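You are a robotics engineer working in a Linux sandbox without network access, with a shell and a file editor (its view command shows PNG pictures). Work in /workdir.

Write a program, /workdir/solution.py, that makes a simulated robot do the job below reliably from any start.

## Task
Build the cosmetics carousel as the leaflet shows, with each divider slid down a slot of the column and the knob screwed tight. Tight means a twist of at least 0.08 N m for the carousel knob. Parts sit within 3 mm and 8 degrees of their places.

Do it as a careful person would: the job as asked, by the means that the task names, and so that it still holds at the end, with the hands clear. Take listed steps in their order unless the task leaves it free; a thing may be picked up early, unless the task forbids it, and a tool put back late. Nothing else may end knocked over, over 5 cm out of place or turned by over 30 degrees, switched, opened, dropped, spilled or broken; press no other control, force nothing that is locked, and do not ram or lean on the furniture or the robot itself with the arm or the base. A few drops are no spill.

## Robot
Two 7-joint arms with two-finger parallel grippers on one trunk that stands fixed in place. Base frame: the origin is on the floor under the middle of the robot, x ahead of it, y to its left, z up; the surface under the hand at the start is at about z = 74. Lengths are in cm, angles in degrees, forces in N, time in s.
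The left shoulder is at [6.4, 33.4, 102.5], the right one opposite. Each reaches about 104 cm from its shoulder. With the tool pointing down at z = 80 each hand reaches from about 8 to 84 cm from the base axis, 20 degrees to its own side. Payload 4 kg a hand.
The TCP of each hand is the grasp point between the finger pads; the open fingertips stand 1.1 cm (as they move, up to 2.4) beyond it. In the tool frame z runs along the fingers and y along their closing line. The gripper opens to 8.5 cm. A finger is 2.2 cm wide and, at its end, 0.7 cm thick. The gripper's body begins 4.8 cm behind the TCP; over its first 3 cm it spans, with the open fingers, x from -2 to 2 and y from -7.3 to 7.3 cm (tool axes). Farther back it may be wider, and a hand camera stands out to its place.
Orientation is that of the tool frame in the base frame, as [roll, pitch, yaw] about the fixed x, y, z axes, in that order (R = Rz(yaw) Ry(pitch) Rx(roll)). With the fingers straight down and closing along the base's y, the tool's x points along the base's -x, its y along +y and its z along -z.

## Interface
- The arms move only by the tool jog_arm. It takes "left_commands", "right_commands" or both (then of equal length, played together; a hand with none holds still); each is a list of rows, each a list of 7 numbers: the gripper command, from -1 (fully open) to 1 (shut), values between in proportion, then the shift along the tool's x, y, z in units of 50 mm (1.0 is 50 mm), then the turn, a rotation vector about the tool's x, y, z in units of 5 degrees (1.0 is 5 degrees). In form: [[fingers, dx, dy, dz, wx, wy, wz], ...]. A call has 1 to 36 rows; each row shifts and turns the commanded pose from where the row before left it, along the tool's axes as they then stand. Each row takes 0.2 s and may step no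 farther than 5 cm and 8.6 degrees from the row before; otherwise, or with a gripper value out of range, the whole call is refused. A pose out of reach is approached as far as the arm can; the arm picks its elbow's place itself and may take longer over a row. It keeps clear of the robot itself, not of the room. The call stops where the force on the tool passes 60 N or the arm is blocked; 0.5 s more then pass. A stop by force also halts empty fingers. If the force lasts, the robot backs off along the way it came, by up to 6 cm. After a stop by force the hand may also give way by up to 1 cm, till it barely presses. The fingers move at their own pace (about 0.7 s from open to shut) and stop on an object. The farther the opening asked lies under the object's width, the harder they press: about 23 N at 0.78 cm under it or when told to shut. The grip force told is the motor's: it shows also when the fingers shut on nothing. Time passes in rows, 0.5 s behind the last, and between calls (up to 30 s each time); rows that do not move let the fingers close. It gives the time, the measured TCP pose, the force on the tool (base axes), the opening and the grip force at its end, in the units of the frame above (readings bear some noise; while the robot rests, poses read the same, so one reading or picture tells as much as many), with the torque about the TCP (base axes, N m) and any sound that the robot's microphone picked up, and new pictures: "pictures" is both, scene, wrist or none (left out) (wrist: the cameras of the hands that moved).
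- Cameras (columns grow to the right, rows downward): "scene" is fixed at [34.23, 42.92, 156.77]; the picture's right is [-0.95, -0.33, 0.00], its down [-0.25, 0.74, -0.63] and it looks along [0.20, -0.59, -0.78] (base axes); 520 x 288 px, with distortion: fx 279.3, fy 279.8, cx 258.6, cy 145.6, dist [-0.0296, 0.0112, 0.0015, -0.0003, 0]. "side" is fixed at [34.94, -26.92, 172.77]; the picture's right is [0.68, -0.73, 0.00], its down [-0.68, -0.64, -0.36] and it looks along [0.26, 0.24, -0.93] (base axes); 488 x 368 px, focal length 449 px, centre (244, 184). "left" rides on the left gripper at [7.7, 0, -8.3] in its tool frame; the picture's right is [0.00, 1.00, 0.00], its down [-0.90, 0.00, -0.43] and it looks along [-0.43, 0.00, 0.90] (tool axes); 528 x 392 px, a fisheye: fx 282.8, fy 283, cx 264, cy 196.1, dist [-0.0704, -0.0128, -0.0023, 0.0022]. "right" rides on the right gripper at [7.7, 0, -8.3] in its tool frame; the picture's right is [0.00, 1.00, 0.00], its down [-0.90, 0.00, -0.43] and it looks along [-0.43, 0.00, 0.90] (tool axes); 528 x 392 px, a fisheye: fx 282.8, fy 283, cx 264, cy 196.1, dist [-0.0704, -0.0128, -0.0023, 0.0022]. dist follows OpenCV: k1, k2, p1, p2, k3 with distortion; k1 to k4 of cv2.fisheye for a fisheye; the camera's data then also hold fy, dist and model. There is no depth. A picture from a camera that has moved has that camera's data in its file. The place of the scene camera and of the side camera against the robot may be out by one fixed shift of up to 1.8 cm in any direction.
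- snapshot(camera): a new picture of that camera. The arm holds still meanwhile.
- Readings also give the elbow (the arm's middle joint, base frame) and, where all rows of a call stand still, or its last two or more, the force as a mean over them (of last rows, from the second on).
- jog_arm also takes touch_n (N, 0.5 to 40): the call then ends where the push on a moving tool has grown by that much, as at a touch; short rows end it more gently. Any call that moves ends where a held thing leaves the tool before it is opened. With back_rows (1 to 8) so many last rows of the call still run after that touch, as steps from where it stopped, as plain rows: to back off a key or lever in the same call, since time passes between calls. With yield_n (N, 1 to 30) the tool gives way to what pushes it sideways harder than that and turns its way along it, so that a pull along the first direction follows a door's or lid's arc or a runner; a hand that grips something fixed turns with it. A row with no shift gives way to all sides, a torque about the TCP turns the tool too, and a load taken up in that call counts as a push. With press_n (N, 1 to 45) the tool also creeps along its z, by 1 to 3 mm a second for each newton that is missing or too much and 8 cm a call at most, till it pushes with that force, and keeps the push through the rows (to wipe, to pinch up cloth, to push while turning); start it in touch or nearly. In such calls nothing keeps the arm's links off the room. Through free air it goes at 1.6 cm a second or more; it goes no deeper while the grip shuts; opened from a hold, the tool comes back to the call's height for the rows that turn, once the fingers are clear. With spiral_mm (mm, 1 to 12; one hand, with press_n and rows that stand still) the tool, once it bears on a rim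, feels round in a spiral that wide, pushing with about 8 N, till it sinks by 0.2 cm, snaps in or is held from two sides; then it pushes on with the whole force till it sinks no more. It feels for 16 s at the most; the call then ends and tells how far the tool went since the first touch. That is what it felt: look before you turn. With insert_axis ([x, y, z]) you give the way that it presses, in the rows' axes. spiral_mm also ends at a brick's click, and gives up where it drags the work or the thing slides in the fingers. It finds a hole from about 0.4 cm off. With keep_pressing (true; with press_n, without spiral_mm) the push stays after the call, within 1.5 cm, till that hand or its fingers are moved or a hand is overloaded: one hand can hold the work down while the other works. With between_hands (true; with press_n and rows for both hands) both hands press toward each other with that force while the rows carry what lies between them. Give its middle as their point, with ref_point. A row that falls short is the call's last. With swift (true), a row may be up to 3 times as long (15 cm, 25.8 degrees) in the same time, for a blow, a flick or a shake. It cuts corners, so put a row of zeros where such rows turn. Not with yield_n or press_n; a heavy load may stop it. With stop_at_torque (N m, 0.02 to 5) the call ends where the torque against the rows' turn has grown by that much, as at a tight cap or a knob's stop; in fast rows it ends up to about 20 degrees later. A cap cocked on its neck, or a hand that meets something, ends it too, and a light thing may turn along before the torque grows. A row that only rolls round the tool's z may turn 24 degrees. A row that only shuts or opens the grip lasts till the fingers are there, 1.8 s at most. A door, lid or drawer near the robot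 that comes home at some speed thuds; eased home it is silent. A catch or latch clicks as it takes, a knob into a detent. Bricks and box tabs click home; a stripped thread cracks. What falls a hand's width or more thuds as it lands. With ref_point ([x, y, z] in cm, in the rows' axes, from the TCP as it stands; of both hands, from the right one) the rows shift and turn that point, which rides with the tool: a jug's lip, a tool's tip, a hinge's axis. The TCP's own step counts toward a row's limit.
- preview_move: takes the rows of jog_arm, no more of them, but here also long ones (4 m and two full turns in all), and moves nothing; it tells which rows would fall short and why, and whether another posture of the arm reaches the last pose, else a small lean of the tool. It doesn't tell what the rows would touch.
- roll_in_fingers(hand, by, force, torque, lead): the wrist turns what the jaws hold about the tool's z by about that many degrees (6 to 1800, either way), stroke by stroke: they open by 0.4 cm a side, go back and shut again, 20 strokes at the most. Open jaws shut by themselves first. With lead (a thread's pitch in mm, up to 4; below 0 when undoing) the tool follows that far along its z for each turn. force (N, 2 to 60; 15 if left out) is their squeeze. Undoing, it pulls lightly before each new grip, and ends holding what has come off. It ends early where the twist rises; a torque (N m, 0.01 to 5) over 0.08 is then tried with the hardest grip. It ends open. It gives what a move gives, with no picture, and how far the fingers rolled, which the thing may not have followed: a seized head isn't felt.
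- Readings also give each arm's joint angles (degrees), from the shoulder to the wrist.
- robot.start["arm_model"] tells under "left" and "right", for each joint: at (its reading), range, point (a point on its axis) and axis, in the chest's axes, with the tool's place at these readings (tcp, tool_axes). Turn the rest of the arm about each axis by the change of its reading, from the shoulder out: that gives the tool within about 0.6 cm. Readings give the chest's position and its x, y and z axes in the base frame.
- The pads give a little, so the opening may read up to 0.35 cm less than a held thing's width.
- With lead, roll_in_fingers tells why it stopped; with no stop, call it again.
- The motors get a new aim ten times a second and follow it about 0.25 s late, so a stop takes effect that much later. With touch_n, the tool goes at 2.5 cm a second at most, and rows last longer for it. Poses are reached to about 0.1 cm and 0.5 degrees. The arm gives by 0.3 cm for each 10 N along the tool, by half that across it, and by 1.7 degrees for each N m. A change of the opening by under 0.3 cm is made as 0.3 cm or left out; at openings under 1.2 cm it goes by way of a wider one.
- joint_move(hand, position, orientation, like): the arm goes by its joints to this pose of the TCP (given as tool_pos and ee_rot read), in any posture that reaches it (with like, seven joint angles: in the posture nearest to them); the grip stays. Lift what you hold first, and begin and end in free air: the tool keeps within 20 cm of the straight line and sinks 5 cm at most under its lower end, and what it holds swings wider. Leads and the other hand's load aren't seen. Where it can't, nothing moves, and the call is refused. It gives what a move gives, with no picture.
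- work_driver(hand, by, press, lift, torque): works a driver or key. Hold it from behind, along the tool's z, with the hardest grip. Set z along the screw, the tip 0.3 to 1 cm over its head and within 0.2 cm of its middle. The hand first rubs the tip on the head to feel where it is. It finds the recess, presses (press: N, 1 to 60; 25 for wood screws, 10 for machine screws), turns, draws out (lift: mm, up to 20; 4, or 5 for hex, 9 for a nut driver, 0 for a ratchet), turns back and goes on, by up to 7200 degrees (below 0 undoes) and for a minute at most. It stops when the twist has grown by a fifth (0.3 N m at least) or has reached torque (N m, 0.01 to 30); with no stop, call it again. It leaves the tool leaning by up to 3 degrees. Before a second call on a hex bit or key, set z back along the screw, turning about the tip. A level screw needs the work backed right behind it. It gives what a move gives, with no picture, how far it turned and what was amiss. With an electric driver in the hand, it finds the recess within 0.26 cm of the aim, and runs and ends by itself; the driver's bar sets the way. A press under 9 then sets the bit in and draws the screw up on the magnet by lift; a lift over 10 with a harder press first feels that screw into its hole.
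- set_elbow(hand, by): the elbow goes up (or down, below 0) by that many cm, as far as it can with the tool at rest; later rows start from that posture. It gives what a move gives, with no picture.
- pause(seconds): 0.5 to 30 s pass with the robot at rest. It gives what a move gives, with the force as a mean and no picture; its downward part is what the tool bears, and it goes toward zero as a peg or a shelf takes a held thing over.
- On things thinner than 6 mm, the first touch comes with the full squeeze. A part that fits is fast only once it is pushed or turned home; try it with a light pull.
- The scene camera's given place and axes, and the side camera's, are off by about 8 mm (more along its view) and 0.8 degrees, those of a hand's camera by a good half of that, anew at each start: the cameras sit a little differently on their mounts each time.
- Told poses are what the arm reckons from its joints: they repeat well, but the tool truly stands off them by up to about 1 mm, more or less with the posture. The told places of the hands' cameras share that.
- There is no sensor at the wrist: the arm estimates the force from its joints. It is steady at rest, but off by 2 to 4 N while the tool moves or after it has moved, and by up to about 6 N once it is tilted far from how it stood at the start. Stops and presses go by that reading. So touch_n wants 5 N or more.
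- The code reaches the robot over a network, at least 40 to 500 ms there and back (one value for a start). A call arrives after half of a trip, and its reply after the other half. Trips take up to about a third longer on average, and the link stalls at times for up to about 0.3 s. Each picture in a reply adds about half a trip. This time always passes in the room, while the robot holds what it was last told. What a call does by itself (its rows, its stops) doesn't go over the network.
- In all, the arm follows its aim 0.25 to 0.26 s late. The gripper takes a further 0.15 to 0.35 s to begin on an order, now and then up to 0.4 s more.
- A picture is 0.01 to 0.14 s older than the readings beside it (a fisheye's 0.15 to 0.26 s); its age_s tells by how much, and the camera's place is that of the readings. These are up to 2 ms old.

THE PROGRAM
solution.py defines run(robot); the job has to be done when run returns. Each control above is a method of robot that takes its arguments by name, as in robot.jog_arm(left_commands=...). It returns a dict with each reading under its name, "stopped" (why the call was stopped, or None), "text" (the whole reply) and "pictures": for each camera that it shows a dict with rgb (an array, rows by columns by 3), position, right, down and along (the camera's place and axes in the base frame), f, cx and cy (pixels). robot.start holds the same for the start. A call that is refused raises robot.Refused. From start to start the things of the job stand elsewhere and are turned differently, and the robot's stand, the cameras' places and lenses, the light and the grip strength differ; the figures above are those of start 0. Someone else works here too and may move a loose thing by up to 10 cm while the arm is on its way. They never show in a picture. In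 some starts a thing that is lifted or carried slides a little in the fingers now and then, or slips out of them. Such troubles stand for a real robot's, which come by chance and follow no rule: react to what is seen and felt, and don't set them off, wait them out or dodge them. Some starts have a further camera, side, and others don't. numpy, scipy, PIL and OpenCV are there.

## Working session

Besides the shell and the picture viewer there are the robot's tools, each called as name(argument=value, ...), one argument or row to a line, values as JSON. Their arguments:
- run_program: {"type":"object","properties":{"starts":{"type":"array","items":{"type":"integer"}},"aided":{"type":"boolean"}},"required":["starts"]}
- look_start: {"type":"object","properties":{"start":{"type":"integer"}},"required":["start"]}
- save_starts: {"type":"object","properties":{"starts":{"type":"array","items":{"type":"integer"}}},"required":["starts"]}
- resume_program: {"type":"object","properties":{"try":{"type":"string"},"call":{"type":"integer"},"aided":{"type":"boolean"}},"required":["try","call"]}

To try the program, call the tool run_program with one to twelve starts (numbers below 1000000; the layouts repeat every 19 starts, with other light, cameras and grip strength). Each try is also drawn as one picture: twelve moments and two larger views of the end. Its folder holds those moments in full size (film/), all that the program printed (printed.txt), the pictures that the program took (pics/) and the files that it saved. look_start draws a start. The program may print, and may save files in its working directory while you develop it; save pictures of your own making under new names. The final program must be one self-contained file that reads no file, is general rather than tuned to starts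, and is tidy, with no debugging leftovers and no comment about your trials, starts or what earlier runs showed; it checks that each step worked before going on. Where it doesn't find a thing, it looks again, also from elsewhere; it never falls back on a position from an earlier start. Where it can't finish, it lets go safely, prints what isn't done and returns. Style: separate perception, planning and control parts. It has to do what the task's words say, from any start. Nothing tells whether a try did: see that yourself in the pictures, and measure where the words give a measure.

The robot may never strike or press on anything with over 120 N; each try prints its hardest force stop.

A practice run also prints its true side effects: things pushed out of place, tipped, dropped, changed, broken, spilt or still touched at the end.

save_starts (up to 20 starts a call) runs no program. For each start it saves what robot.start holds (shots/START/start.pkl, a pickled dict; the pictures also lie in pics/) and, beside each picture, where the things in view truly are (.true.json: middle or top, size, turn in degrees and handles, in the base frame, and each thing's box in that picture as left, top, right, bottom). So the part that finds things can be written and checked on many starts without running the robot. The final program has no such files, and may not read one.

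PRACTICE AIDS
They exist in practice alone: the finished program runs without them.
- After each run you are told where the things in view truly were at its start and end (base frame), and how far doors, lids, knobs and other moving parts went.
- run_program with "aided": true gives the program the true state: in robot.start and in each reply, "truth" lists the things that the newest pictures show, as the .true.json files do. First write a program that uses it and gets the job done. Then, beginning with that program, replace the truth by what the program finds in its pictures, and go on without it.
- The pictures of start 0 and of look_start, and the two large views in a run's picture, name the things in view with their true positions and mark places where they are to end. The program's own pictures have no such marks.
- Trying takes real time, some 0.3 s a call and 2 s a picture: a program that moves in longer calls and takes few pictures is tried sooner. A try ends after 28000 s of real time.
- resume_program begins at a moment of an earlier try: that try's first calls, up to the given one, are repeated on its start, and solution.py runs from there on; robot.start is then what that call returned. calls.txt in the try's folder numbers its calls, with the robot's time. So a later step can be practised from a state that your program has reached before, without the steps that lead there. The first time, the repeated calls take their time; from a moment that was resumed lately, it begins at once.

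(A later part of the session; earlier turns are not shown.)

run_program(
  starts=[119,120,121,122,123,124,125,126,127,128,129,130],
)

```text
start 119: the program ran to its end; ended at 740 s after 319 calls; force stops 0; side effects: none; picture: runs/027_start119/film.png
truly, at the start (base frame, cm): thrust bearing middle [64.5, 34.5, 75.9], turned 90.0 degrees; large carousel dish middle [48.2, 43.4, 75.7], turned 116.0 degrees; slotted column middle [73.0, 24.7, 79.4], turned 36.0 degrees; pink divider middle [54.6, -15.0, 79.3], turned -180.0 degrees; pink divider middle [54.6, -21.0, 79.3], turned -180.0 degrees; pink divider middle [54.6, -27.0, 79.3], turned -180.0 degrees; pink divider middle [54.6, -33.0, 79.3], turned -180.0 degrees; small carousel dish middle [72.6, -38.8, 75.6], turned -1.0 degrees; carousel washer middle [66.5, -27.5, 75.9], turned 90.0 degrees; carousel knob middle [40.5, -33.5, 75.4], turned 32.0 degrees; carousel foot middle [59.0, 0.0, 81.9], turned 90.0 degrees; carousel parts board middle [61.5, 0.0, 75.3], turned -90.0 degrees; carousel leaflet middle [88.2, 0.6, 87.3], turned -94.0 degrees
truly, at the end (base frame, cm): thrust bearing middle [39.1, 0.2, 76.0], turned -164.0 degrees; large carousel dish middle [39.1, 0.2, 77.6], turned -8.0 degrees; slotted column middle [39.1, 0.1, 81.4], turned -90.0 degrees; pink divider middle [34.7, 0.2, 81.3], turned 178.0 degrees; pink divider middle [43.5, 0.1, 81.3], turned -1.0 degrees; pink divider middle [39.2, -4.3, 81.3], turned -90.0 degrees; pink divider middle [39.2, 4.4, 81.3], turned 89.0 degrees; small carousel dish middle [39.1, 0.1, 86.6], turned 46.0 degrees; carousel washer middle [39.1, 0.1, 86.5], turned 135.0 degrees; carousel knob middle [39.1, 0.1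, 88.3], turned 5.0 degrees; blue t-shirt middle [58.3, -60.5, 77.2], its own corners (two of the hem, then the upper outer ends) [[50.4, -61.0, 74.1], [57.6, -60.2, 74.1], [63.3, -70.4, 74.1], [52.8, -52.9, 74.1]], the middle of its top edge [66.7, -62.8, 74.5], 21% lying open
Trouble with the divider 4: the divider 4 slipped out of the fingers.
The carousel is built and its knob is tight.

start 120: the program ran to its end; ended at 699 s after 262 calls; force stops 0; side effects: none; picture: runs/027_start120/film.png
truly, at the start (base frame, cm): thrust bearing middle [74.5, 34.5, 75.9], turned 90.0 degrees; large carousel dish middle [60.6, 19.3, 76.0], turned 109.0 degrees; slotted column middle [54.9, 37.6, 78.5], turned -20.0 degrees; pink divider middle [64.6, -15.0, 79.3], turned -180.0 degrees; pink divider middle [64.6, -21.0, 79.3], turned -180.0 degrees; pink divider middle [64.6, -27.0, 79.3], turned -180.0 degrees; pink divider middle [64.6, -33.0, 79.3], turned -180.0 degrees; small carousel dish middle [77.5, -17.5, 75.6], turned 90.0 degrees; carousel washer middle [76.5, -27.5, 75.9], turned 90.0 degrees; carousel knob middle [61.5, -38.6, 76.4], turned -67.0 degrees
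truly, at the end (base frame, cm): thrust bearing middle [45.9, 0.0, 76.0], turned 13.0 degrees; large carousel dish middle [45.9, -0.1, 77.6], turned 89.0 degrees; slotted column middle [45.9, -0.1, 81.4], turned 0.0 degrees; pink divider middle [41.5, 0.0, 81.3], turned 179.0 degrees; pink divider middle [45.8, -4.4, 81.3], turned -91.0 degrees; pink divider middle [46.0, 4.3, 81.3], turned 90.0 degrees; pink divider middle [50.3, 0.0, 81.3], turned 0.0 degrees; small carousel dish middle [45.9, 0.0, 86.6], turned 117.0 degrees; carousel washer middle [45.9, 0.0, 86.5], turned 134.0 degrees; carousel knob middle [45.9, 0.0, 88.3], turned -36.0 degrees; blue t-shirt middle [68.3, -60.5, 77.2], its own corners (two of the hem, then the upper outer ends) [[60.4, -61.0, 74.1], [67.6, -60.2, 74.1], [73.3, -70.4, 74.1], [62.8, -52.9, 74.1]], the middle of its top edge [76.7, -62.8, 74.5], 21% lying open
The carousel is built and its knob is tight.

start 121: the program ran to its end; ended at 682 s after 295 calls; force stops 0; side effects: none; picture: runs/027_start121/film.png
truly, at the start (base frame, cm): thrust bearing middle [64.5, 34.5, 75.9], turned 90.0 degrees; large carousel dish middle [53.9, 19.1, 76.0], turned -70.0 degrees; slotted column middle [41.6, 42.2, 75.8], turned 148.0 degrees; pink divider middle [54.6, -15.0, 79.3], turned 180.0 degrees; pink divider middle [54.6, -21.0, 79.3], turned 180.0 degrees; pink divider middle [54.6, -27.0, 79.3], turned 180.0 degrees; pink divider middle [54.6, -33.0, 79.3], turned 180.0 degrees; small carousel dish middle [65.9, -17.2, 75.6], turned -168.0 degrees; carousel washer middle [66.5, -27.5, 75.9], turned 90.0 degrees; carousel knob middle [52.7, -45.6, 75.5], turned -27.0 degrees; carousel foot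 middle [59.0, 0.0, 81.9], turned 90.0 degrees; carousel parts board middle [61.5, 0.0, 75.3], turned -90.0 degrees
truly, at the end (base frame, cm): thrust bearing middle [39.1, -0.2, 76.0], turned -175.0 degrees; large carousel dish middle [39.1, -0.2, 77.6], turned -103.0 degrees; slotted column middle [39.1, -0.1, 81.4], turned -95.0 degrees; pink divider middle [38.9, -4.5, 81.3], turned -92.0 degrees; pink divider middle [34.8, 0.3, 81.3], turned 177.0 degrees; pink divider middle [43.4, -0.5, 81.3], turned -5.0 degrees; pink divider middle [39.4, 4.2, 81.3], turned 85.0 degrees; small carousel dish middle [39.1, -0.2, 86.6], turned -130.0 degrees; carousel washer middle [39.1, -0.2, 86.5], turned 134.0 degrees; carousel knob middle [39.1, -0.1, 88.3], turned -52.0 degrees; blue t-shirt middle [58.3, -60.6, 77.2], its own corners (two of the hem, then the upper outer ends) [[50.4, -61.0, 74.1], [57.6, -60.2, 74.1], [63.2, -70.4, 74.1], [52.8, -52.9, 74.1]], the middle of its top edge [66.7, -62.9, 74.5], 21% lying open
The carousel is built and its knob is tight.

start 122: the program ran to its end; ended at 819 s after 283 calls; force stops 0; side effects: none; picture: runs/027_start122/film.png
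truly, at the start (base frame, cm): thrust bearing middle [69.5, 39.5, 75.9], turned 90.0 degrees; large carousel dish middle [51.3, 42.6, 75.9], turned -74.0 degrees; slotted column middle [48.8, 17.4, 78.5], turned -129.0 degrees; pink divider middle [59.6, -10.0, 79.3], turned -180.0 degrees; pink divider middle [59.6, -16.0, 79.3], turned -180.0 degrees; pink divider middle [59.6, -22.0, 79.3], turned -180.0 degrees; pink divider middle [59.6, -28.0, 79.3], turned -180.0 degrees; small carousel dish middle [79.8, -26.4, 75.6], turned 86.0 degrees; carousel washer middle [71.5, -22.5, 75.9], turned 90.0 degrees; carousel knob middle [65.1, -32.3, 76.4], turned -81.0 degrees; carousel foot middle [64.0, 5.0, 81.9], turned 90.0 degrees; carousel parts board middle [66.5, 5.0, 75.3], turned -90.0 degrees
truly, at the end (base frame, cm): thrust bearing middle [44.1, 0.0, 76.0], turned 21.0 degrees; large carousel dish middle [44.1, 0.0, 77.6], turned -106.0 degrees; slotted column middle [44.2, 0.0, 81.4], turned -94.0 degrees; pink divider middle [48.6, -0.3, 81.3], turned -4.0 degrees; pink divider middle [44.4, 4.4, 81.3], turned 87.0 degrees; pink divider middle [39.8, 0.4, 81.3], turned 176.0 degrees; pink divider middle [43.8, -4.4, 81.3], turned -94.0 degrees; small carousel dish middle [44.0, 0.0, 86.6], turned 113.0 degrees; carousel washer middle [44.1, -0.1, 86.5], turned 138.0 degrees; carousel knob middle [44.1, 0.0, 88.3], turned -43.0 degrees; blue t-shirt middle [63.3, -55.5, 77.2], its own corners (two of the hem, then the upper outer ends) [[55.4, -56.0, 74.1], [62.6, -55.2, 74.1], [68.3, -65.4, 74.1], [57.8, -47.9, 74.1]], the middle of its top edge [71.7, -57.8, 74.5], 21% lying open
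Trouble with the small dish: the small dish slipped out of the fingers.
The carousel is built and its knob is tight.

start 123: the program ran to its end; ended at 830 s after 366 calls; force stops 0; side effects: none; picture: runs/027_start123/film.png
truly, at the start (base frame, cm): thrust bearing middle [74.5, 24.5, 75.9], turned 90.0 degrees; large carousel dish middle [60.8, 8.6, 76.0], turned -85.0 degrees; slotted column middle [60.8, 26.3, 79.4], turned 63.0 degrees; pink divider middle [64.6, -25.0, 79.3], turned -180.0 degrees; pink divider middle [64.6, -31.0, 79.3], turned -180.0 degrees; pink divider middle [64.6, -37.0, 79.3], turned -180.0 degrees; pink divider middle [64.6, -43.0, 79.3], turned -180.0 degrees; small carousel dish middle [77.5, -27.5, 75.6], turned 90.0 degrees; carousel washer middle [76.5, -37.5, 75.9], turned 90.0 degrees; carousel knob middle [51.1, -46.6, 75.5], turned 89.0 degrees; carousel foot middle [69.0, -10.0, 81.9], turned 90.0 degrees; carousel parts board middle [71.5, -10.0, 75.3], turned -90.0 degrees
truly, at the end (base frame, cm): thrust bearing middle [40.2, -1.4, 76.0], turned -147.0 degrees; large carousel dish middle [40.1, -1.5, 77.6], turned -114.0 degrees; slotted column middle [40.1, -1.6, 81.4], turned 0.0 degrees; pink divider middle [40.2, 2.8, 81.3], turned 89.0 degrees; pink divider middle [35.8, -1.5, 81.3], turned 180.0 degrees; pink divider middle [40.1, -6.0, 81.3], turned -91.0 degrees; pink divider middle [44.5, -1.6, 81.3], turned 0.0 degrees; small carousel dish middle [40.2, -1.5, 86.6], turned 173.0 degrees; carousel washer middle [40.2, -1.5, 86.5], turned 134.0 degrees; carousel knob middle [40.1, -1.5, 88.3], turned 24.0 degrees; blue t-shirt middle [68.3, -70.5, 77.2], its own corners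 (two of the hem, then the upper outer ends) [[60.4, -71.0, 74.1], [67.6, -70.2, 74.1], [73.3, -80.4, 74.1], [62.8, -62.9, 74.1]], the middle of its top edge [76.7, -72.8, 74.5], 21% lying open
Trouble with the knob: the knob can't be put in place as it is held.
Trouble with the knob: the knob can't be put in place as it is held.
Trouble with the knob: the knob can't be put in place as it is held.
Trouble with the knob: a move was stopped: stopped in row 16 (left hand): the arm was blocked; the commanded pose is now the measured one.
Trouble with the knob: a move was stopped: stopped in row 4 (left hand): the arm was blocked; the commanded pose is now the measured one.
The carousel is built and its knob is tight.

start 124: the program ran to its end; ended at 795 s after 277 calls; force stops 0; side effects: none; picture: runs/027_start124/film.png
truly, at the start (base frame, cm): thrust bearing middle [64.5, 24.5, 75.9], turned 90.0 degrees; large carousel dish middle [48.8, 22.9, 76.0], turned -123.0 degrees; slotted column middle [78.4, 9.4, 78.6], turned 90.0 degrees; pink divider middle [54.6, -25.0, 79.3], turned 180.0 degrees; pink divider middle [54.6, -31.0, 79.3], turned 180.0 degrees; pink divider middle [54.6, -37.0, 79.3], turned 180.0 degrees; pink divider middle [54.6, -43.0, 79.3], turned 180.0 degrees; small carousel dish middle [56.4, -52.2, 75.3], turned -122.0 degrees; carousel washer middle [66.5, -37.5, 75.9], turned 90.0 degrees; carousel knob middle [74.5, -19.4, 76.4], turned -19.0 degrees; carousel foot middle [59.0, -10.0, 81.9], turned 90.0 degrees; carousel parts board middle [61.5, -10.0, 75.3], turned -90.0 degrees; carousel leaflet middle [88.5, -10.0, 87.3], turned -90.0 degrees
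truly, at the end (base frame, cm): thrust bearing middle [39.2, 0.1, 76.0], turned -173.0 degrees; large carousel dish middle [39.1, 0.1, 77.6], turned -158.0 degrees; slotted column middle [39.2, 0.0, 81.4], turned -93.0 degrees; pink divider middle [39.0, -4.3, 81.3], turned -92.0 degrees; pink divider middle [34.8, 0.2, 81.3], turned 178.0 degrees; pink divider middle [39.3, 4.5, 81.3], turned 88.0 degrees; pink divider middle [43.6, -0.1, 81.3], turned -1.0 degrees; small carousel dish middle [39.1, 0.0, 86.6], turned -34.0 degrees; carousel washer middle [39.1, 0.0, 86.5], turned 136.0 degrees; carousel knob middle [39.2, 0.1, 88.3], turned -25.0 degrees; blue t-shirt middle [58.3, -70.6, 77.2], its own corners (two of the hem, then the upper outer ends) [[50.4, -71.0, 74.1], [57.6, -70.2, 74.1], [63.2, -80.4, 74.1], [52.8, -62.9, 74.1]], the middle of its top edge [66.7, -72.9, 74.5], 21% lying open
The carousel is built and its knob is tight.

start 125: the program ran to its end; ended at 910 s after 373 calls; force stops 0; side effects: cs fin2 on the floor; picture: runs/027_start125/film.png
truly, at the start (base frame, cm): thrust bearing middle [69.5, 39.5, 75.9], turned 90.0 degrees; large carousel dish middle [65.5, 25.5, 76.0], turned 90.0 degrees; slotted column middle [48.5, 22.3, 78.5], turned -154.0 degrees; pink divider middle [59.6, -10.0, 79.3], turned 180.0 degrees; pink divider middle [59.6, -16.0, 79.3], turned 180.0 degrees; pink divider middle [59.6, -22.0, 79.3], turned 180.0 degrees; pink divider middle [59.6, -28.0, 79.3], turned 180.0 degrees; small carousel dish middle [81.2, -27.8, 75.5], turned 6.0 degrees; carousel washer middle [71.5, -22.5, 75.9], turned 90.0 degrees; carousel knob middle [78.9, -1.9, 76.4], turned 56.0 degrees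; carousel foot middle [64.0, 5.0, 81.9], turned 90.0 degrees; carousel parts board middle [66.5, 5.0, 75.3], turned -90.0 degrees
truly, at the end (base frame, cm): thrust bearing middle [44.0, 0.2, 76.0], turned -158.0 degrees; large carousel dish middle [44.0, 0.1, 77.6], turned 51.0 degrees; slotted column middle [44.0, 0.1, 81.4], turned 122.0 degrees; pink divider middle [41.9, 4.0, 81.3], turned 116.0 degrees; pink divider middle [45.9, -3.8, 81.3], turned -67.0 degrees; pink divider middle [23.1, -21.2, 0.3], turned -179.0 degrees; pink divider middle [40.3, -2.4, 81.3], turned -146.0 degrees; small carousel dish middle [81.2, -27.8, 75.5], turned 6.0 degrees; carousel washer middle [71.5, -22.5, 75.9], turned 90.0 degrees; carousel knob middle [78.9, -1.9, 76.4], turned 56.0 degrees; blue t-shirt middle [63.3, -55.6, 77.2], its own corners (two of the hem, then the upper outer ends) [[55.4, -56.0, 74.1], [62.6, -55.2, 74.1], [68.2, -65.4, 74.1], [57.8, -47.9, 74.1]], the middle of its top edge [71.7, -57.9, 74.5], 21% lying open
Trouble with the divider 2: the divider 2 didn't go in.
Trouble with the divider 2: the divider 2 didn't go in.
Trouble with the divider 2: the fingers missed the divider 2.
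Trouble with the divider 2: the fingers missed the divider 2.
Trouble with the divider 2: the fingers missed the divider 2.
Trouble with the divider 2: there is no room or reach to grip the divider 2.
Trouble with the divider 3: the divider 3 doesn't sit right.
Trouble with the divider 2: there is no room or reach to grip the divider 2.
Trouble with the divider 2: there is no room or reach to grip the divider 2.
Trouble with the divider 2: there is no room or reach to grip the divider 2.
Trouble with the divider 2: there is no room or reach to grip the divider 2.
Trouble with the divider 2: there is no room or reach to grip the divider 2.
Trouble with the divider 2: there is no room or reach to grip the divider 2.
Trouble with the divider 2: there is no room or reach to grip the divider 2.
Trouble with the divider 2: there is no room or reach to grip the divider 2.
Trouble with the divider 2: there is no room or reach to grip the divider 2.
Not done: divider 2, small dish, washer, knob (there is no room or reach to grip the divider 2).

start 126: the program ran to its end; ended at 1061 s after 370 calls; force stops 0; side effects: none; picture: runs/027_start126/film.png
truly, at the start (base frame, cm): thrust bearing middle [74.5, 34.5, 75.9], turned 90.0 degrees; large carousel dish middle [70.5, 20.5, 76.0], turned 90.0 degrees; slotted column middle [53.1, 12.6, 78.5], turned -120.0 degrees; pink divider middle [64.6, -15.0, 79.3], turned -180.0 degrees; pink divider middle [64.6, -21.0, 79.3], turned -180.0 degrees; pink divider middle [64.6, -27.0, 79.3], turned -180.0 degrees; pink divider middle [64.6, -33.0, 79.3], turned -180.0 degrees; small carousel dish middle [79.4, -15.9, 75.6], turned -70.0 degrees; carousel washer middle [76.5, -27.5, 75.9], turned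 90.0 degrees; carousel knob middle [50.7, -14.4, 75.5], turned 63.0 degrees; carousel foot middle [69.0, 0.0, 81.9], turned 90.0 degrees
truly, at the end (base frame, cm): thrust bearing middle [43.1, 0.1, 76.0], turned 27.0 degrees; large carousel dish middle [43.1, 0.0, 77.6], turned 77.0 degrees; slotted column middle [43.1, 0.1, 81.4], turned 177.0 degrees; pink divider middle [43.5, 4.5, 81.3], turned 86.0 degrees; pink divider middle [38.7, 0.2, 81.3], turned -179.0 degrees; pink divider middle [42.8, -4.2, 81.3], turned -94.0 degrees; pink divider middle [47.4, -0.2, 81.3], turned -5.0 degrees; small carousel dish middle [43.1, 0.1, 86.6], turned -72.0 degrees; carousel washer middle [43.1, 0.1, 86.5], turned 128.0 degrees; carousel knob middle [43.1, 0.1, 88.3], turned 80.0 degrees; blue t-shirt middle [68.3, -60.5, 77.2], its own corners (two of the hem, then the upper outer ends) [[60.4, -61.0, 74.1], [67.6, -60.2, 74.1], [73.3, -70.4, 74.1], [62.8, -52.9, 74.1]], the middle of its top edge [76.7, -62.8, 74.5], 21% lying open
Trouble with the bearing: the bearing slipped out of the fingers.
Trouble with the large dish: the fingers missed the large dish.
Trouble with the column: the column slipped out of the fingers.
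The divider 1 stands askew and is set anew.
Trouble with the knob: roll_in_fingers was refused: the controller broke the call off; the robot may have moved.
The carousel is built and its knob is tight.

start 127: the program ran to its end; ended at 776 s after 324 calls; force stops 0; side effects: none; picture: runs/027_start127/film.png
truly, at the start (base frame, cm): thrust bearing middle [64.5, 34.5, 75.9], turned 90.0 degrees; large carousel dish middle [57.5, 21.4, 76.0], turned -3.0 degrees; slotted column middle [74.0, 11.0, 79.4], turned 127.0 degrees; pink divider middle [54.6, -15.0, 79.3], turned -180.0 degrees; pink divider middle [54.6, -21.0, 79.3], turned -180.0 degrees; pink divider middle [54.6, -27.0, 79.3], turned -180.0 degrees; pink divider middle [54.6, -33.0, 79.3], turned -180.0 degrees; small carousel dish middle [56.4, -42.9, 75.3], turned 1.0 degrees; carousel washer middle [66.5, -27.5, 75.9], turned 90.0 degrees; carousel knob middle [76.7, -11.2, 75.3], turned -99.0 degrees; carousel foot middle [59.0, 0.0, 81.9], turned 90.0 degrees; carousel parts board middle [61.5, 0.0, 75.3], turned -90.0 degrees
truly, at the end (base frame, cm): thrust bearing middle [39.1, 0.0, 76.0], turned 175.0 degrees; large carousel dish middle [39.0, -0.2, 77.6], turned -38.0 degrees; slotted column middle [39.1, -0.1, 81.4], turned 82.0 degrees; pink divider middle [39.6, 4.2, 81.3], turned 83.0 degrees; pink divider middle [34.7, 0.5, 81.3], turned 171.0 degrees; pink divider middle [38.5, -4.4, 81.3], turned -97.0 degrees; pink divider middle [43.5, -0.7, 81.3], turned -8.0 degrees; small carousel dish middle [39.0, -0.1, 86.6], turned 68.0 degrees; carousel washer middle [39.0, -0.1, 86.5], turned 127.0 degrees; carousel knob middle [39.0, -0.1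, 88.3], turned 170.0 degrees; blue t-shirt middle [58.3, -60.5, 77.2], its own corners (two of the hem, then the upper outer ends) [[50.4, -61.0, 74.1], [57.6, -60.2, 74.1], [63.3, -70.4, 74.1], [52.8, -52.9, 74.1]], the middle of its top edge [66.7, -62.8, 74.5], 21% lying open
Trouble with the divider 2: the divider 2 slipped out of the fingers.
Trouble with the knob: there is no room or reach to grip the knob.
The carousel is built and its knob is tight.

start 128: the program did not end by itself; ended at 17 s after 11 calls; force stops 0; side effects: none; picture: runs/027_start128/film.png
truly, at the start (base frame, cm): thrust bearing middle [74.5, 34.5, 75.9], turned 90.0 degrees; large carousel dish middle [67.0, 20.4, 76.0], turned -164.0 degrees; slotted column middle [81.7, 18.3, 79.4], turned 73.0 degrees; pink divider middle [64.6, -15.0, 79.3], turned -180.0 degrees; pink divider middle [64.6, -21.0, 79.3], turned -180.0 degrees; pink divider middle [64.6, -27.0, 79.3], turned -180.0 degrees; pink divider middle [64.6, -33.0, 79.3], turned -180.0 degrees; small carousel dish middle [76.1, -16.0, 75.6], turned -92.0 degrees; carousel washer middle [76.5, -27.5, 75.9], turned 90.0 degrees; carousel knob middle [68.5, -45.0, 75.5], turned -135.0 degrees; blue t-shirt middle [68.3, -60.5, 77.2], its own corners (two of the hem, then the upper outer ends) [[60.4, -61.0, 74.1], [67.6, -60.2, 74.1], [73.3, -70.4, 74.1], [62.8, -52.9, 74.1]], the middle of its top edge [76.7, -62.8, 74.5], 21% lying open; carousel foot middle [69.0, 0.0, 81.9], turned 90.0 degrees; carousel parts board middle [71.5, 0.0, 75.3], turned -90.0 degrees
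truly, at the end (base frame, cm): thrust bearing middle [74.5, 34.5, 75.9], turned 90.0 degrees; large carousel dish middle [67.0, 20.4, 76.0], turned -164.0 degrees; slotted column middle [81.7, 18.3, 79.4], turned 73.0 degrees; pink divider middle [64.6, -15.0, 79.3], turned -180.0 degrees; pink divider middle [64.6, -21.0, 79.3], turned -180.0 degrees; pink divider middle [64.6, -27.0, 79.3], turned -180.0 degrees; pink divider middle [64.6, -33.0, 79.3], turned -180.0 degrees; small carousel dish middle [76.1, -16.0, 75.6], turned -92.0 degrees; carousel washer middle [76.5, -27.5, 75.9], turned 90.0 degrees; carousel knob middle [68.5, -45.0, 75.5], turned -135.0 degrees; carousel foot middle [69.0, 0.0, 81.9], turned 90.0 degrees; carousel parts board middle [71.5, 0.0, 75.3], turned -90.0 degrees; carousel leaflet middle [97.7, 2.4, 87.3], turned -91.0 degrees

start 129: the program ran to its end; ended at 801 s after 309 calls; force stops 0; side effects: none; picture: runs/027_start129/film.png
truly, at the start (base frame, cm): thrust bearing middle [64.5, 39.5, 75.9], turned 90.0 degrees; large carousel dish middle [45.2, 26.5, 75.8], turned 159.0 degrees; slotted column middle [53.3, 49.4, 78.5], turned 122.0 degrees; pink divider middle [54.6, -10.0, 79.3], turned -180.0 degrees; pink divider middle [54.6, -16.0, 79.3], turned -180.0 degrees; pink divider middle [54.6, -22.0, 79.3], turned -180.0 degrees; pink divider middle [54.6, -28.0, 79.3], turned -180.0 degrees; small carousel dish middle [68.5, -32.1, 75.6], turned 166.0 degrees; carousel washer middle [66.5, -22.5, 75.9], turned 90.0 degrees; carousel knob middle [53.6, -41.5, 75.5], turned -111.0 degrees; carousel foot middle [59.0, 5.0, 81.9], turned 90.0 degrees; carousel parts board middle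 [61.5, 5.0, 75.3], turned -90.0 degrees; blue t-shirt middle [58.3, -55.5, 77.2], its own corners (two of the hem, then the upper outer ends) [[50.4, -56.0, 74.1], [57.6, -55.2, 74.1], [63.3, -65.4, 74.1], [52.8, -47.9, 74.1]], the middle of its top edge [66.7, -57.8, 74.5], 21% lying open
truly, at the end (base frame, cm): large carousel dish middle [39.0, -0.1, 77.6], turned 102.0 degrees; slotted column middle [39.1, 0.0, 81.4], turned 89.0 degrees; pink divider middle [39.2, 4.4, 81.3], turned 89.0 degrees; pink divider middle [34.7, 0.1, 81.3], turned 179.0 degrees; pink divider middle [39.0, -4.4, 81.3], turned -90.0 degrees; pink divider middle [43.5, -0.1, 81.3], turned -2.0 degrees; small carousel dish middle [39.1, -0.1, 86.6], turned -147.0 degrees; carousel washer middle [39.1, 0.0, 86.5], turned 129.0 degrees; carousel knob middle [39.1, -0.1, 88.3], turned 166.0 degrees; blue t-shirt middle [58.3, -55.5, 77.2], its own corners (two of the hem, then the upper outer ends) [[50.4, -56.0, 74.1], [57.6, -55.2, 74.1], [63.3, -65.4, 74.1], [52.8, -47.9, 74.1]], the middle of its top edge [66.7, -57.8, 74.5], 21% lying open
Trouble with the knob: the knob isn't where it was.
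The carousel is built and its knob is tight.

start 130: the program ran to its end; ended at 827 s after 300 calls; force stops 0; side effects: none; picture: runs/027_start130/film.png
truly, at the start (base frame, cm): thrust bearing middle [74.5, 39.5, 75.9], turned 90.0 degrees; large carousel dish middle [67.6, 23.5, 76.0], turned -97.0 degrees; slotted column middle [66.7, 43.4, 79.4], turned -37.0 degrees; pink divider middle [64.6, -10.0, 79.3], turned -180.0 degrees; pink divider middle [64.6, -16.0, 79.3], turned -180.0 degrees; pink divider middle [64.6, -22.0, 79.3], turned -180.0 degrees; pink divider middle [64.6, -28.0, 79.3], turned -180.0 degrees; small carousel dish middle [77.5, -12.5, 75.6], turned 90.0 degrees; carousel washer middle [76.5, -22.5, 75.9], turned 90.0 degrees; carousel knob middle [87.3, -26.6, 75.5], turned -163.0 degrees; blue t-shirt middle [68.3, -55.5, 77.2], its own corners (two of the hem, then the upper outer ends) [[60.4, -56.0, 74.1], [67.6, -55.2, 74.1], [73.3, -65.4, 74.1], [62.8, -47.9, 74.1]], the middle of its top edge [76.7, -57.8, 74.5], 21% lying open; carousel foot middle [69.0, 5.0, 81.9], turned 90.0 degrees
truly, at the end (base frame, cm): thrust bearing middle [46.0, 0.0, 76.0], turned -146.0 degrees; large carousel dish middle [45.9, 0.0, 77.6], turned -136.0 degrees; slotted column middle [45.9, 0.0, 81.4], turned -93.0 degrees; pink divider middle [50.3, -0.1, 81.3], turned -3.0 degrees; pink divider middle [46.1, 4.3, 81.3], turned 87.0 degrees; pink divider middle [45.6, -4.4, 81.3], turned -93.0 degrees; pink divider middle [41.5, 0.3, 81.3], turned 176.0 degrees; small carousel dish middle [45.9, 0.0, 86.6], turned 112.0 degrees; carousel washer middle [45.9, 0.0, 86.5], turned 135.0 degrees; carousel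 knob middle [46.0, 0.0, 88.3], turned -139.0 degrees; blue t-shirt middle [68.3, -55.5, 77.2], its own corners (two of the hem, then the upper outer ends) [[60.4, -56.0, 74.1], [67.6, -55.2, 74.1], [73.3, -65.4, 74.1], [62.8, -47.9, 74.1]], the middle of its top edge [76.7, -57.8, 74.5], 21% lying open
Trouble with the divider 4: the divider 4 didn't go in.
Trouble with the washer: the washer didn't go in.
The carousel is built and its knob is tight.
```

```bash
cd /workdir; ls -la runs/027_start128 runs/027_start128/pics; cat runs/027_start128/calls.txt; cat runs/027_start128/printed.txt; ls -la --time-style=full-iso runs/027_start*/calls.txt; free -m; nproc
```

```text
runs/027_start128:
total 1244
drwxr-xr-x   4 agent agent    4096 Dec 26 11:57 .
drwxr-xr-x 104 agent agent    4096 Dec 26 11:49 ..
-rw-r--r--   1 agent agent     194 Jan  1  1970 calls.txt
drwxr-xr-x   2 agent agent    4096 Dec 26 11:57 film
-rw-r--r--   1 agent agent 1131321 Jan  1  1970 film.png
drwxr-xr-x   2 agent agent    4096 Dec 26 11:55 pics
-rw-r--r--   1 agent agent       0 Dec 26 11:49 printed.txt
-rw-r--r--   1 agent agent  116282 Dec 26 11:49 solution.py

runs/027_start128/pics:
total 2952
drwxr-xr-x 2 agent agent   4096 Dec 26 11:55 .
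drwxr-xr-x 4 agent agent   4096 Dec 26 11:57 ..
-rw-r--r-- 1 agent agent    271 Jan  1  1970 000_left.json
-rw-r--r-- 1 agent agent 307547 Jan  1  1970 000_left.png
-rw-r--r-- 1 agent agent    269 Jan  1  1970 000_right.json
-rw-r--r-- 1 agent agent 316489 Jan  1  1970 000_right.png
-rw-r--r-- 1 agent agent    271 Jan  1  1970 000_scene.json
-rw-r--r-- 1 agent agent 219957 Jan  1  1970 000_scene.png
-rw-r--r-- 1 agent agent    195 Jan  1  1970 000_side.json
-rw-r--r-- 1 agent agent 291052 Jan  1  1970 000_side.png
-rw-r--r-- 1 agent agent    275 Jan  1  1970 005_left.json
-rw-r--r-- 1 agent agent 298892 Jan  1  1970 005_left.png
-rw-r--r-- 1 agent agent    274 Jan  1  1970 006_right.json
-rw-r--r-- 1 agent agent 294531 Jan  1  1970 006_right.png
-rw-r--r-- 1 agent agent    275 Jan  1  1970 009_left.json
-rw-r--r-- 1 agent agent 305844 Jan  1  1970 009_left.png
-rw-r--r-- 1 agent agent    276 Jan  1  1970 010_right.json
-rw-r--r-- 1 agent agent 301655 Jan  1  1970 010_right.png
-rw-r--r-- 1 agent agent    270 Jan  1  1970 012_left.json
-rw-r--r-- 1 agent agent 312724 Jan  1  1970 012_left.png
-rw-r--r-- 1 agent agent    275 Jan  1  1970 013_right.json
-rw-r--r-- 1 agent agent 306995 Jan  1  1970 013_right.png
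1 1.8 s set_elbow
2 2.8 s set_elbow
3 8.6 s jog_arm
4 8.8 s snapshot
5 9.0 s snapshot
6 13.7 s jog_arm
7 13.8 s snapshot
8 14.1 s snapshot
9 16.2 s jog_arm
10 16.4 s snapshot
11 16.6 s snapshot
-rw-r--r-- 1 agent agent 6367 1970-01-01 00:00:00.000000000 +0000 runs/027_start119/calls.txt
-rw-r--r-- 1 agent agent 5206 1970-01-01 00:00:00.000000000 +0000 runs/027_start120/calls.txt
-rw-r--r-- 1 agent agent 5875 1970-01-01 00:00:00.000000000 +0000 runs/027_start121/calls.txt
-rw-r--r-- 1 agent agent 5638 1970-01-01 00:00:00.000000000 +0000 runs/027_start122/calls.txt
-rw-r--r-- 1 agent agent 7325 1970-01-01 00:00:00.000000000 +0000 runs/027_start123/calls.txt
-rw-r--r-- 1 agent agent 5518 1970-01-01 00:00:00.000000000 +0000 runs/027_start124/calls.txt
-rw-r--r-- 1 agent agent 7447 1970-01-01 00:00:00.000000000 +0000 runs/027_start125/calls.txt
-rw-r--r-- 1 agent agent 7419 1970-01-01 00:00:00.000000000 +0000 runs/027_start126/calls.txt
-rw-r--r-- 1 agent agent 6472 1970-01-01 00:00:00.000000000 +0000 runs/027_start127/calls.txt
-rw-r--r-- 1 agent agent  194 1970-01-01 00:00:00.000000000 +0000 runs/027_start128/calls.txt
-rw-r--r-- 1 agent agent 6164 1970-01-01 00:00:00.000000000 +0000 runs/027_start129/calls.txt
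-rw-r--r-- 1 agent agent 5978 1970-01-01 00:00:00.000000000 +0000 runs/027_start130/calls.txt
               total        used        free      shared  buff/cache   available
Mem:            3984         324        3727          13         112        3659
Swap:              0           0           0
2
```

View /workdir/runs/027_start125/film.png

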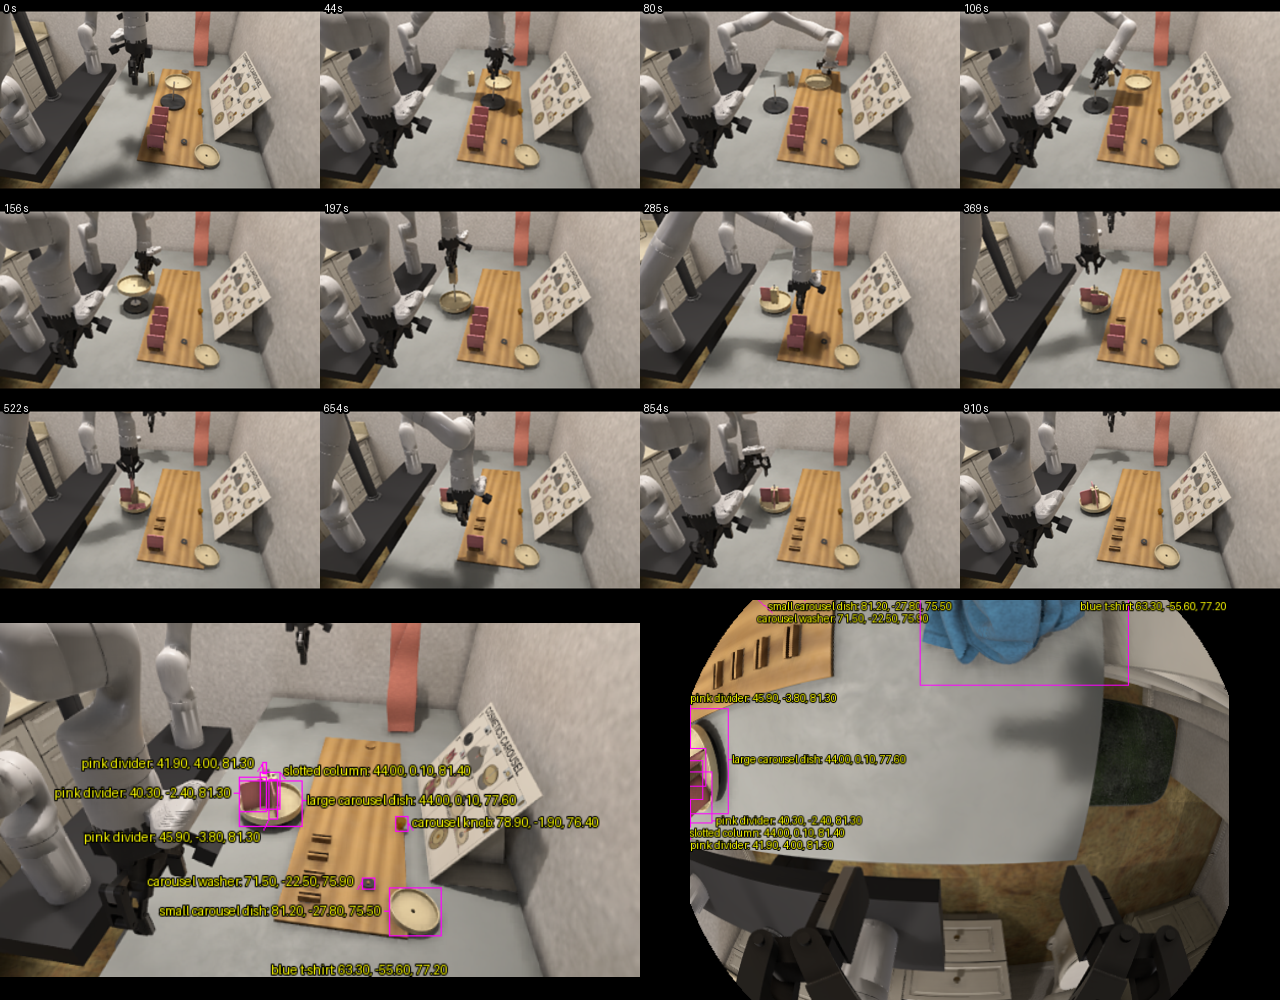

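```bash
cd /workdir; cat src/20_view.py; cat dev/pm.py
```

```text
# ==================================================================================================
# Perception: pictures, and fitting models to their edges
# ==================================================================================================

IMAGE_CIRCLE = 272  # the radius of the fisheye's picture, in pixels
EDGE_SCALE = 6.0  # the step in tone at which an edge is half trusted
CHANCE = 0.22  # the weight that a model's edge point gets on average where it doesn't belong
TABLE_GUESS = 74.0
# Ranges of redness, yellowness and lightness of each surface. Dark metal may mirror the wood.
COLOURS = {
    "table": [((-0.03, 0.03), (-0.06, 0.06), (-0.9, 0.4))],
    "paper": [((0.01, 0.04), (0.035, 0.1), (-0.4, 0.3))],
    "steel": [((0.035, 0.1), (-0.01, 0.1), (-0.8, 0.15))],
    "dark": [((0.0, 0.08), (-0.05, 0.12), (-3.0, -0.5)), ((0.04, 0.1), (0.12, 0.5), (-3.0, -1.3))],
    "cream": [((-0.03, 0.03), (0.14, 0.33), (-1.2, 0.6))],
    "wood": [((0.045, 0.1), (0.33, 0.55), (-1.4, 0.1))],
    "gold": [((-0.4, 0.04), (0.62, 2.0), (-1.8, 0.3))],
    "pink": [((0.25, 0.7), (-0.1, 0.25), (-2.0, 0.1))],
    "blue": [((-1.2, -0.15), (-0.8, -0.12), (-2.0, 0.1))],
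}
GLARING = ("table", "paper", "cream", "gold")
COLOUR_NOISE = (0.02, 0.035, 0.15)


def lookup(image, pixels):
    """Bilinear samples of an image at pixel places of any shape; zero outside of it."""
    flat = pixels.reshape(-1, 2).astype(np.float32)
    width = 1024 if len(flat) > 1024 else max(len(flat), 1)
    padded = np.zeros((max(1, -(-len(flat) // width)) * width, 2), np.float32)
    padded[:len(flat)] = flat
    values = cv2.remap(image, padded.reshape(-1, width, 2), None, cv2.INTER_LINEAR)
    return values.reshape(len(padded), -1)[:len(flat)].reshape(pixels.shape[:-1] + image.shape[2:])


def told_pose(picture):
    axes = np.column_stack([picture[name] for name in ("right", "down", "along")])
    left, _, right = np.linalg.svd(axes)
    return pose(picture["position"], left @ right)


class View:
    """A picture of a hand camera, with its lens, its mount, the tool's pose and the opening."""

    def __init__(self, picture, mount, tool, width, grey=None):
        self.rgb = np.asarray(picture["rgb"], np.uint8)
        self.camera, self.tool, self.grey = tool @ mount, tool, grey
        self.boxes, self.held, self.margin = gripper_boxes(width), None, 0.12
        self.focus = np.array([picture["f"], picture.get("fy", picture["f"])], float)
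        self.centre = np.array([picture["cx"], picture["cy"]], float)
        self.size = np.array(self.rgb.shape[1::-1])
        self.dist = np.asarray(picture["dist"], float)
        self.cache = {}

    @property
    def eye(self):
        return self.camera[:3, 3]

    def in_tool_frame(self):
        """This view with the tool at the origin, for looking at what lies between the fingers."""
        other = copy.copy(self)
        other.camera, other.tool, other.margin = inverse(self.tool) @ self.camera, np.eye(4), -0.06
        return other

    def holding(self, held):
        """This view with a thing, given in the tool's frame, counted as part of the hand."""
        other = copy.copy(self)
        other.held = held
        other.cache = {key: value for key, value in self.cache.items() if key != "clear"}
        return other

    def project(self, points):
        """Pixel places of points, through the fisheye lens."""
        local = (points - self.eye) @ self.camera[:3, :3]
        radius = np.hypot(local[..., 0], local[..., 1]) + 1e-9
        angle = np.minimum(np.arctan2(radius, local[..., 2]), 1.4)
        k, s = self.dist, angle * angle
        scale = angle * (1 + s * (k[0] + s * (k[1] + s * (k[2] + s * k[3])))) / radius
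        return local[..., :2] * scale[..., None] * self.focus + self.centre

    def in_frame(self, pixels, border=4):
        inside = np.all((pixels >= border) & (pixels <= self.size - 1 - border), -1)
        return inside & (np.linalg.norm(pixels - self.centre, axis=-1) < IMAGE_CIRCLE - border)

    def scale(self, point):
        """Pixels to the centimetre at a point."""
        return self.focus[0] / np.linalg.norm(point - self.eye)

    def clear(self):
        """A map that is 1 where the picture shows the room and not the hand or the lens's rim."""
        if "clear" not in self.cache:
            mask = self.in_frame(np.indices(self.size).T).astype(np.uint8).copy()
            solids = [box_skin((frame, half + 0.12), 1.5) for frame, half in self.boxes]
            for points in solids + ([self.held.skin()] if self.held else []):
                corners = self.project(apply(self.tool, points))
                cv2.fillConvexPoly(mask, cv2.convexHull(corners.astype(np.int32)), 0)
            self.cache["clear"] = mask.astype(np.float32)
        return self.cache["clear"]

    def likeness(self, colour):
        """A map from 0 to 1 of how well each pixel has a colour. Glare may be any light colour."""
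        if colour not in self.cache:
            smooth = cv2.GaussianBlur(self.rgb.astype(np.float32), (0, 0), 0.9)
            red, green, blue = cv2.split(np.log((smooth + 4) / self.grey.astype(np.float32)))
            hues = (red - green + 0.45 * (blue - green), green - blue, green)
            off = np.min([sum(np.square((hue - np.clip(hue, *limits)) / noise)
                              for hue, limits, noise in zip(hues, ranges, COLOUR_NOISE))
                          for ranges in COLOURS[colour]], axis=0)
            glare = 0.6 * (smooth[..., 1] > 244) * (colour in GLARING)
            match = 1 / np.square(np.square(1 + off / 3))
            self.cache[colour] = np.maximum(match, glare).astype(np.float32)
        return self.cache[colour]

    def behind_hand(self, points, extra=0.0):
        """Which of the points are hidden by the hand that carries the camera."""
        to_tool, margin = inverse(self.tool), self.margin + extra
        eye = apply(to_tool, self.eye)
        rays = apply(to_tool, points) - eye
        hidden = np.zeros(len(points), bool)
        if self.held:
            hidden |= self.held.hides(rays + eye, eye, -margin)
        for frame, half in self.boxes:
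            start = (eye - frame[:3, 3]) @ frame[:3, :3]
            way = rays @ frame[:3, :3] + 1e-9
            a, b = (-half - margin - start) / way, (half + margin - start) / way
            enter, leave = np.minimum(a, b).max(1), np.maximum(a, b).min(1)
            hidden |= (enter < leave) & (enter < 1) & (leave > 0)
        return hidden

    def tones(self):
        """The picture, smoothed a little, on a scale that evens out light and shade."""
        if "tones" not in self.cache:
            smooth = cv2.GaussianBlur(self.rgb.astype(np.float32), (0, 0), 0.7)
            self.cache["tones"] = np.sqrt(smooth + 8) * 16
        return self.cache["tones"]

    def grain(self, blur):
        """Two maps, the cosine and sine of twice the edge direction, weighted by edge strength."""
        if 0 not in self.cache:
            gx, gy = (cv2.Scharr(self.tones(), -1, *d, scale=1 / 32) for d in ((1, 0), (0, 1)))
            xx, yy, xy = ((a * b).sum(2) for a, b in ((gx, gx), (gy, gy), (gx, gy)))
            self.cache[0] = np.dstack([xx - yy, 2 * xy]) / (xx + yy + EDGE_SCALE ** 2)[..., None]
        if blur not in self.cache:
            blurred = cv2.GaussianBlur(self.cache[0], (0, 0), blur)
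            self.cache[blur] = blurred * np.hypot(1, blur * 0.7)
        return self.cache[blur]

    def edge_marks(self, points, tangents):
        """Pixel places and unit normals of edge points."""
        pixels = self.project(points)
        way = unit(self.project(points + 0.02 * tangents) - pixels)
        return pixels, np.stack([-way[..., 1], way[..., 0]], -1)

    def backing(self, places, points, tangents, blur):
        """For each of a stack of poses: the sum, over a shape's edge points, of how well the
        picture has an edge there that runs that way, from -1 to 1."""
        pixels, normals = self.edge_marks(apply(places, points), rotate(places, tangents))
        grain, x, y = lookup(self.grain(blur), pixels), normals[..., 0], normals[..., 1]
        return (grain[..., 0] * (x * x - y * y) + grain[..., 1] * 2 * x * y).sum(1)

    def find_edges(self, pixels, normals, reach, rising=False):
        """The three strongest edges across each mark: their offsets along the normal and their
        strengths. With rising, only steps from dark to bright count."""
        steps = np.arange(-reach - 1.5, reach + 1.6, 0.5)
        sideways = np.stack([normals[:, 1], -normals[:, 0]], -1)[:, None]
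        line = pixels[:, None] + steps[:, None] * normals[:, None]
        profile = sum(lookup(self.tones(), line + k * sideways) for k in (-1, 0, 1)) / 3
        slope = profile[:, 2:] - profile[:, :-2]
        if rising:
            strength = np.maximum(slope.sum(2), 0) / 3 ** 0.5
        else:
            strength = np.linalg.norm(slope, axis=2)
        strength = ndimage.gaussian_filter1d(strength, 0.8, axis=1, mode="nearest")
        before, middle, after = strength[:, :-2], strength[:, 1:-1], strength[:, 2:]
        peaks = np.where((middle > before) & (middle >= after), middle, 0)
        fine = 0.25 * (before - after) / np.minimum(before - 2 * middle + after, -1e-6)
        best = np.argsort(-peaks, axis=1)[:, :3]
        offsets = np.take_along_axis(steps[2:-2] + np.clip(fine, -0.5, 0.5), best, 1)
        return offsets, np.take_along_axis(peaks, best, 1)


class Thing:
    """A shape at a pose."""

    def __init__(self, name, shape, place):
        self.name, self.shape, self.pose = name, shape, place

    @property
    def position(self):
        return self.pose[:3, 3]

    @property
    def axis(self):
        return self.pose[:3, 2]

    def moved(self, place):
        return Thing(self.name, self.shape, place)

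    def distance(self, points):
        return self.shape.distance((points - self.position) @ self.pose[:3, :3])

    def skin(self):
        return apply(self.pose, self.shape.skin)

    def hides(self, points, eye, depth=0.03):
        """Which of the points lie behind this thing, seen from the eye."""
        rays = unit(eye - points)
        towards = self.position - points
        middle = (towards * rays).sum(1)
        radius = self.shape.radius - min(depth, 0)
        half = np.sqrt(np.maximum(radius ** 2 - (towards ** 2).sum(1) + middle ** 2, 0))
        first = np.maximum(middle - half, 0.06)
        last = np.minimum(middle + half, np.linalg.norm(eye - points, axis=1))
        near = np.flatnonzero((half > 0) & (last > first))
        steps = np.linspace(0, 1, int(np.clip(self.shape.radius * 8, 20, 64))) ** 1.5
        lengths = first[near, None] + (last - first)[near, None] * steps
        hidden = np.zeros(len(points), bool)
        probes = points[near, None] + lengths[..., None] * rays[near, None]
        hidden[near] = self.distance(probes).min(1) < -depth
        return hidden

    def in_sight(self, view, points, others):
        """Indices of those of this thing's points that the view shows."""
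        seen = np.flatnonzero(view.in_frame(view.project(points)) & ~view.behind_hand(points))
        for thing in (self, *others):
            seen = seen[~thing.hides(points[seen], view.eye, 0.03 if thing is self else 0.0)]
        return seen

    def visible_edges(self, view, others=(), most=None):
        """Edge points and directions, in this thing's frame, that the view shows."""
        points, tangents = self.shape.edges(apply(inverse(self.pose), view.eye))
        some = thinned(np.arange(len(points)), most)
        seen = some[self.in_sight(view, apply(self.pose, points[some]), others)]
        return points[seen], tangents[seen]


def nudged(place, step):
    """A pose moved by step: a shift, then a rotation vector about the pose's own origin."""
    return pose(place[:3, 3] + step[:3], turn(step[3:]) @ place[:3, :3])


class Marks:
    """Model edge points, and the picture edges that were found across them."""

    def __init__(self, view, place, points, tangents, reach, rising=False):
        self.view, self.points = view, points
        self.pixels, self.normals = view.edge_marks(apply(place, points), rotate(place, tangents))
        self.offsets, strengths = view.find_edges(self.pixels, self.normals, reach, rising)
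        self.trust = strengths ** 2 / (strengths ** 2 + EDGE_SCALE ** 2)
        self.trust[strengths < 0.3 * EDGE_SCALE] = 0

    def across(self, place):
        moved = self.view.project(apply(place, self.points)) - self.pixels
        return (moved * self.normals).sum(-1)

    def slopes(self, place):
        """How the marks move across their edges with each part of a nudge."""
        steps = np.stack([nudged(place, step) for step in np.eye(6) * 0.01])
        return ((self.across(steps) - self.across(place)) / 0.01).T

    def misses(self, place, width):
        """For each mark the way to its likeliest edge, in pixels, and a weight from 0 to 1."""
        gaps = self.offsets - self.across(place)[:, None]
        weights = self.trust / (1 + (gaps / width) ** 2) ** 2
        best = weights.argmax(1)[:, None]
        return np.take_along_axis(gaps, best, 1)[:, 0], np.take_along_axis(weights, best, 1)[:, 0]


def settle(marks, place, prior, doubt, widths):
    """Robust Gauss-Newton steps that pull a pose onto its marks. It stays near the prior pose as
    doubt says: the spread of each part of a nudge, or the likely nudges as columns."""
    slopes = np.vstack([mark.slopes(place) for mark in marks])
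    modes = np.diag(doubt) if np.ndim(doubt) == 1 else doubt
    stiffness = np.linalg.inv(modes @ modes.T)
    for width in widths:
        gaps, weights = np.hstack([mark.misses(place, width) for mark in marks])
        drift = np.r_[place[:3, 3] - prior[:3, 3], turn_vector(place[:3, :3] @ prior[:3, :3].T)]
        weighted = slopes.T * weights
        step = np.linalg.solve(weighted @ slopes + stiffness, weighted @ gaps - stiffness @ drift)
        place = nudged(place, step)
    return place


def fit(thing, views, doubt, others=(), reach=4, prior=None):
    """Refines a thing's pose on the edges of the views. Returns the moved thing and its support:
    how much of its edges the pictures bear out beyond chance, about 0.5 for a clear sight."""
    prior = thing.pose if prior is None else prior
    coarse, fine = (reach, reach * 0.7, reach * 0.5, 1.5), (1.5, 1.0, 0.8, 0.8)
    for span, widths in ((reach, coarse), (2.5, fine)):
        edges = [(view, *thing.visible_edges(view, others)) for view in views]
        marks = [Marks(view, thing.pose, p, t, span) for view, p, t in edges if len(p) >= 8]
        if not marks:
            return thing, 0.0
        thing = thing.moved(settle(marks, thing.pose, prior, doubt, widths))
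    weights = np.hstack([mark.misses(thing.pose, 1.5)[1] for mark in marks])
    usual = 0.25 * len(thing.shape.points) * len(marks)
    return thing, float(2 * np.sum(weights - CHANCE) / (len(weights) + usual))


# pm.py run first last [cols] : montage of a run's own pictures by call number
import sys,glob,json,os
from PIL import Image,ImageDraw
run=sys.argv[1]; a,b=int(sys.argv[2]),int(sys.argv[3]); cols=int(sys.argv[4]) if len(sys.argv)>4 else 4
P=sorted((int(os.path.basename(p).split('_')[0]),p) for p in glob.glob(f'/workdir/runs/{run}/pics/*.png'))
P=[p for p in P if a<=p[0]<=b]; w=1584//cols; h=w*392//528
W=Image.new('RGB',(w*cols,h*((len(P)+cols-1)//cols)))
for i,(n,p) in enumerate(P):
    j=json.load(open(p[:-3]+'json')); im=Image.open(p).convert('RGB').resize((w,h),Image.LANCZOS)
    ImageDraw.Draw(im).text((4,4),f"{os.path.basename(p)[:-4]} {j['position']}",fill='red'); W.paste(im,(w*(i%cols),h*(i//cols)))
W.save('/workdir/v/a.png'); print([n for n,_ in P])
```

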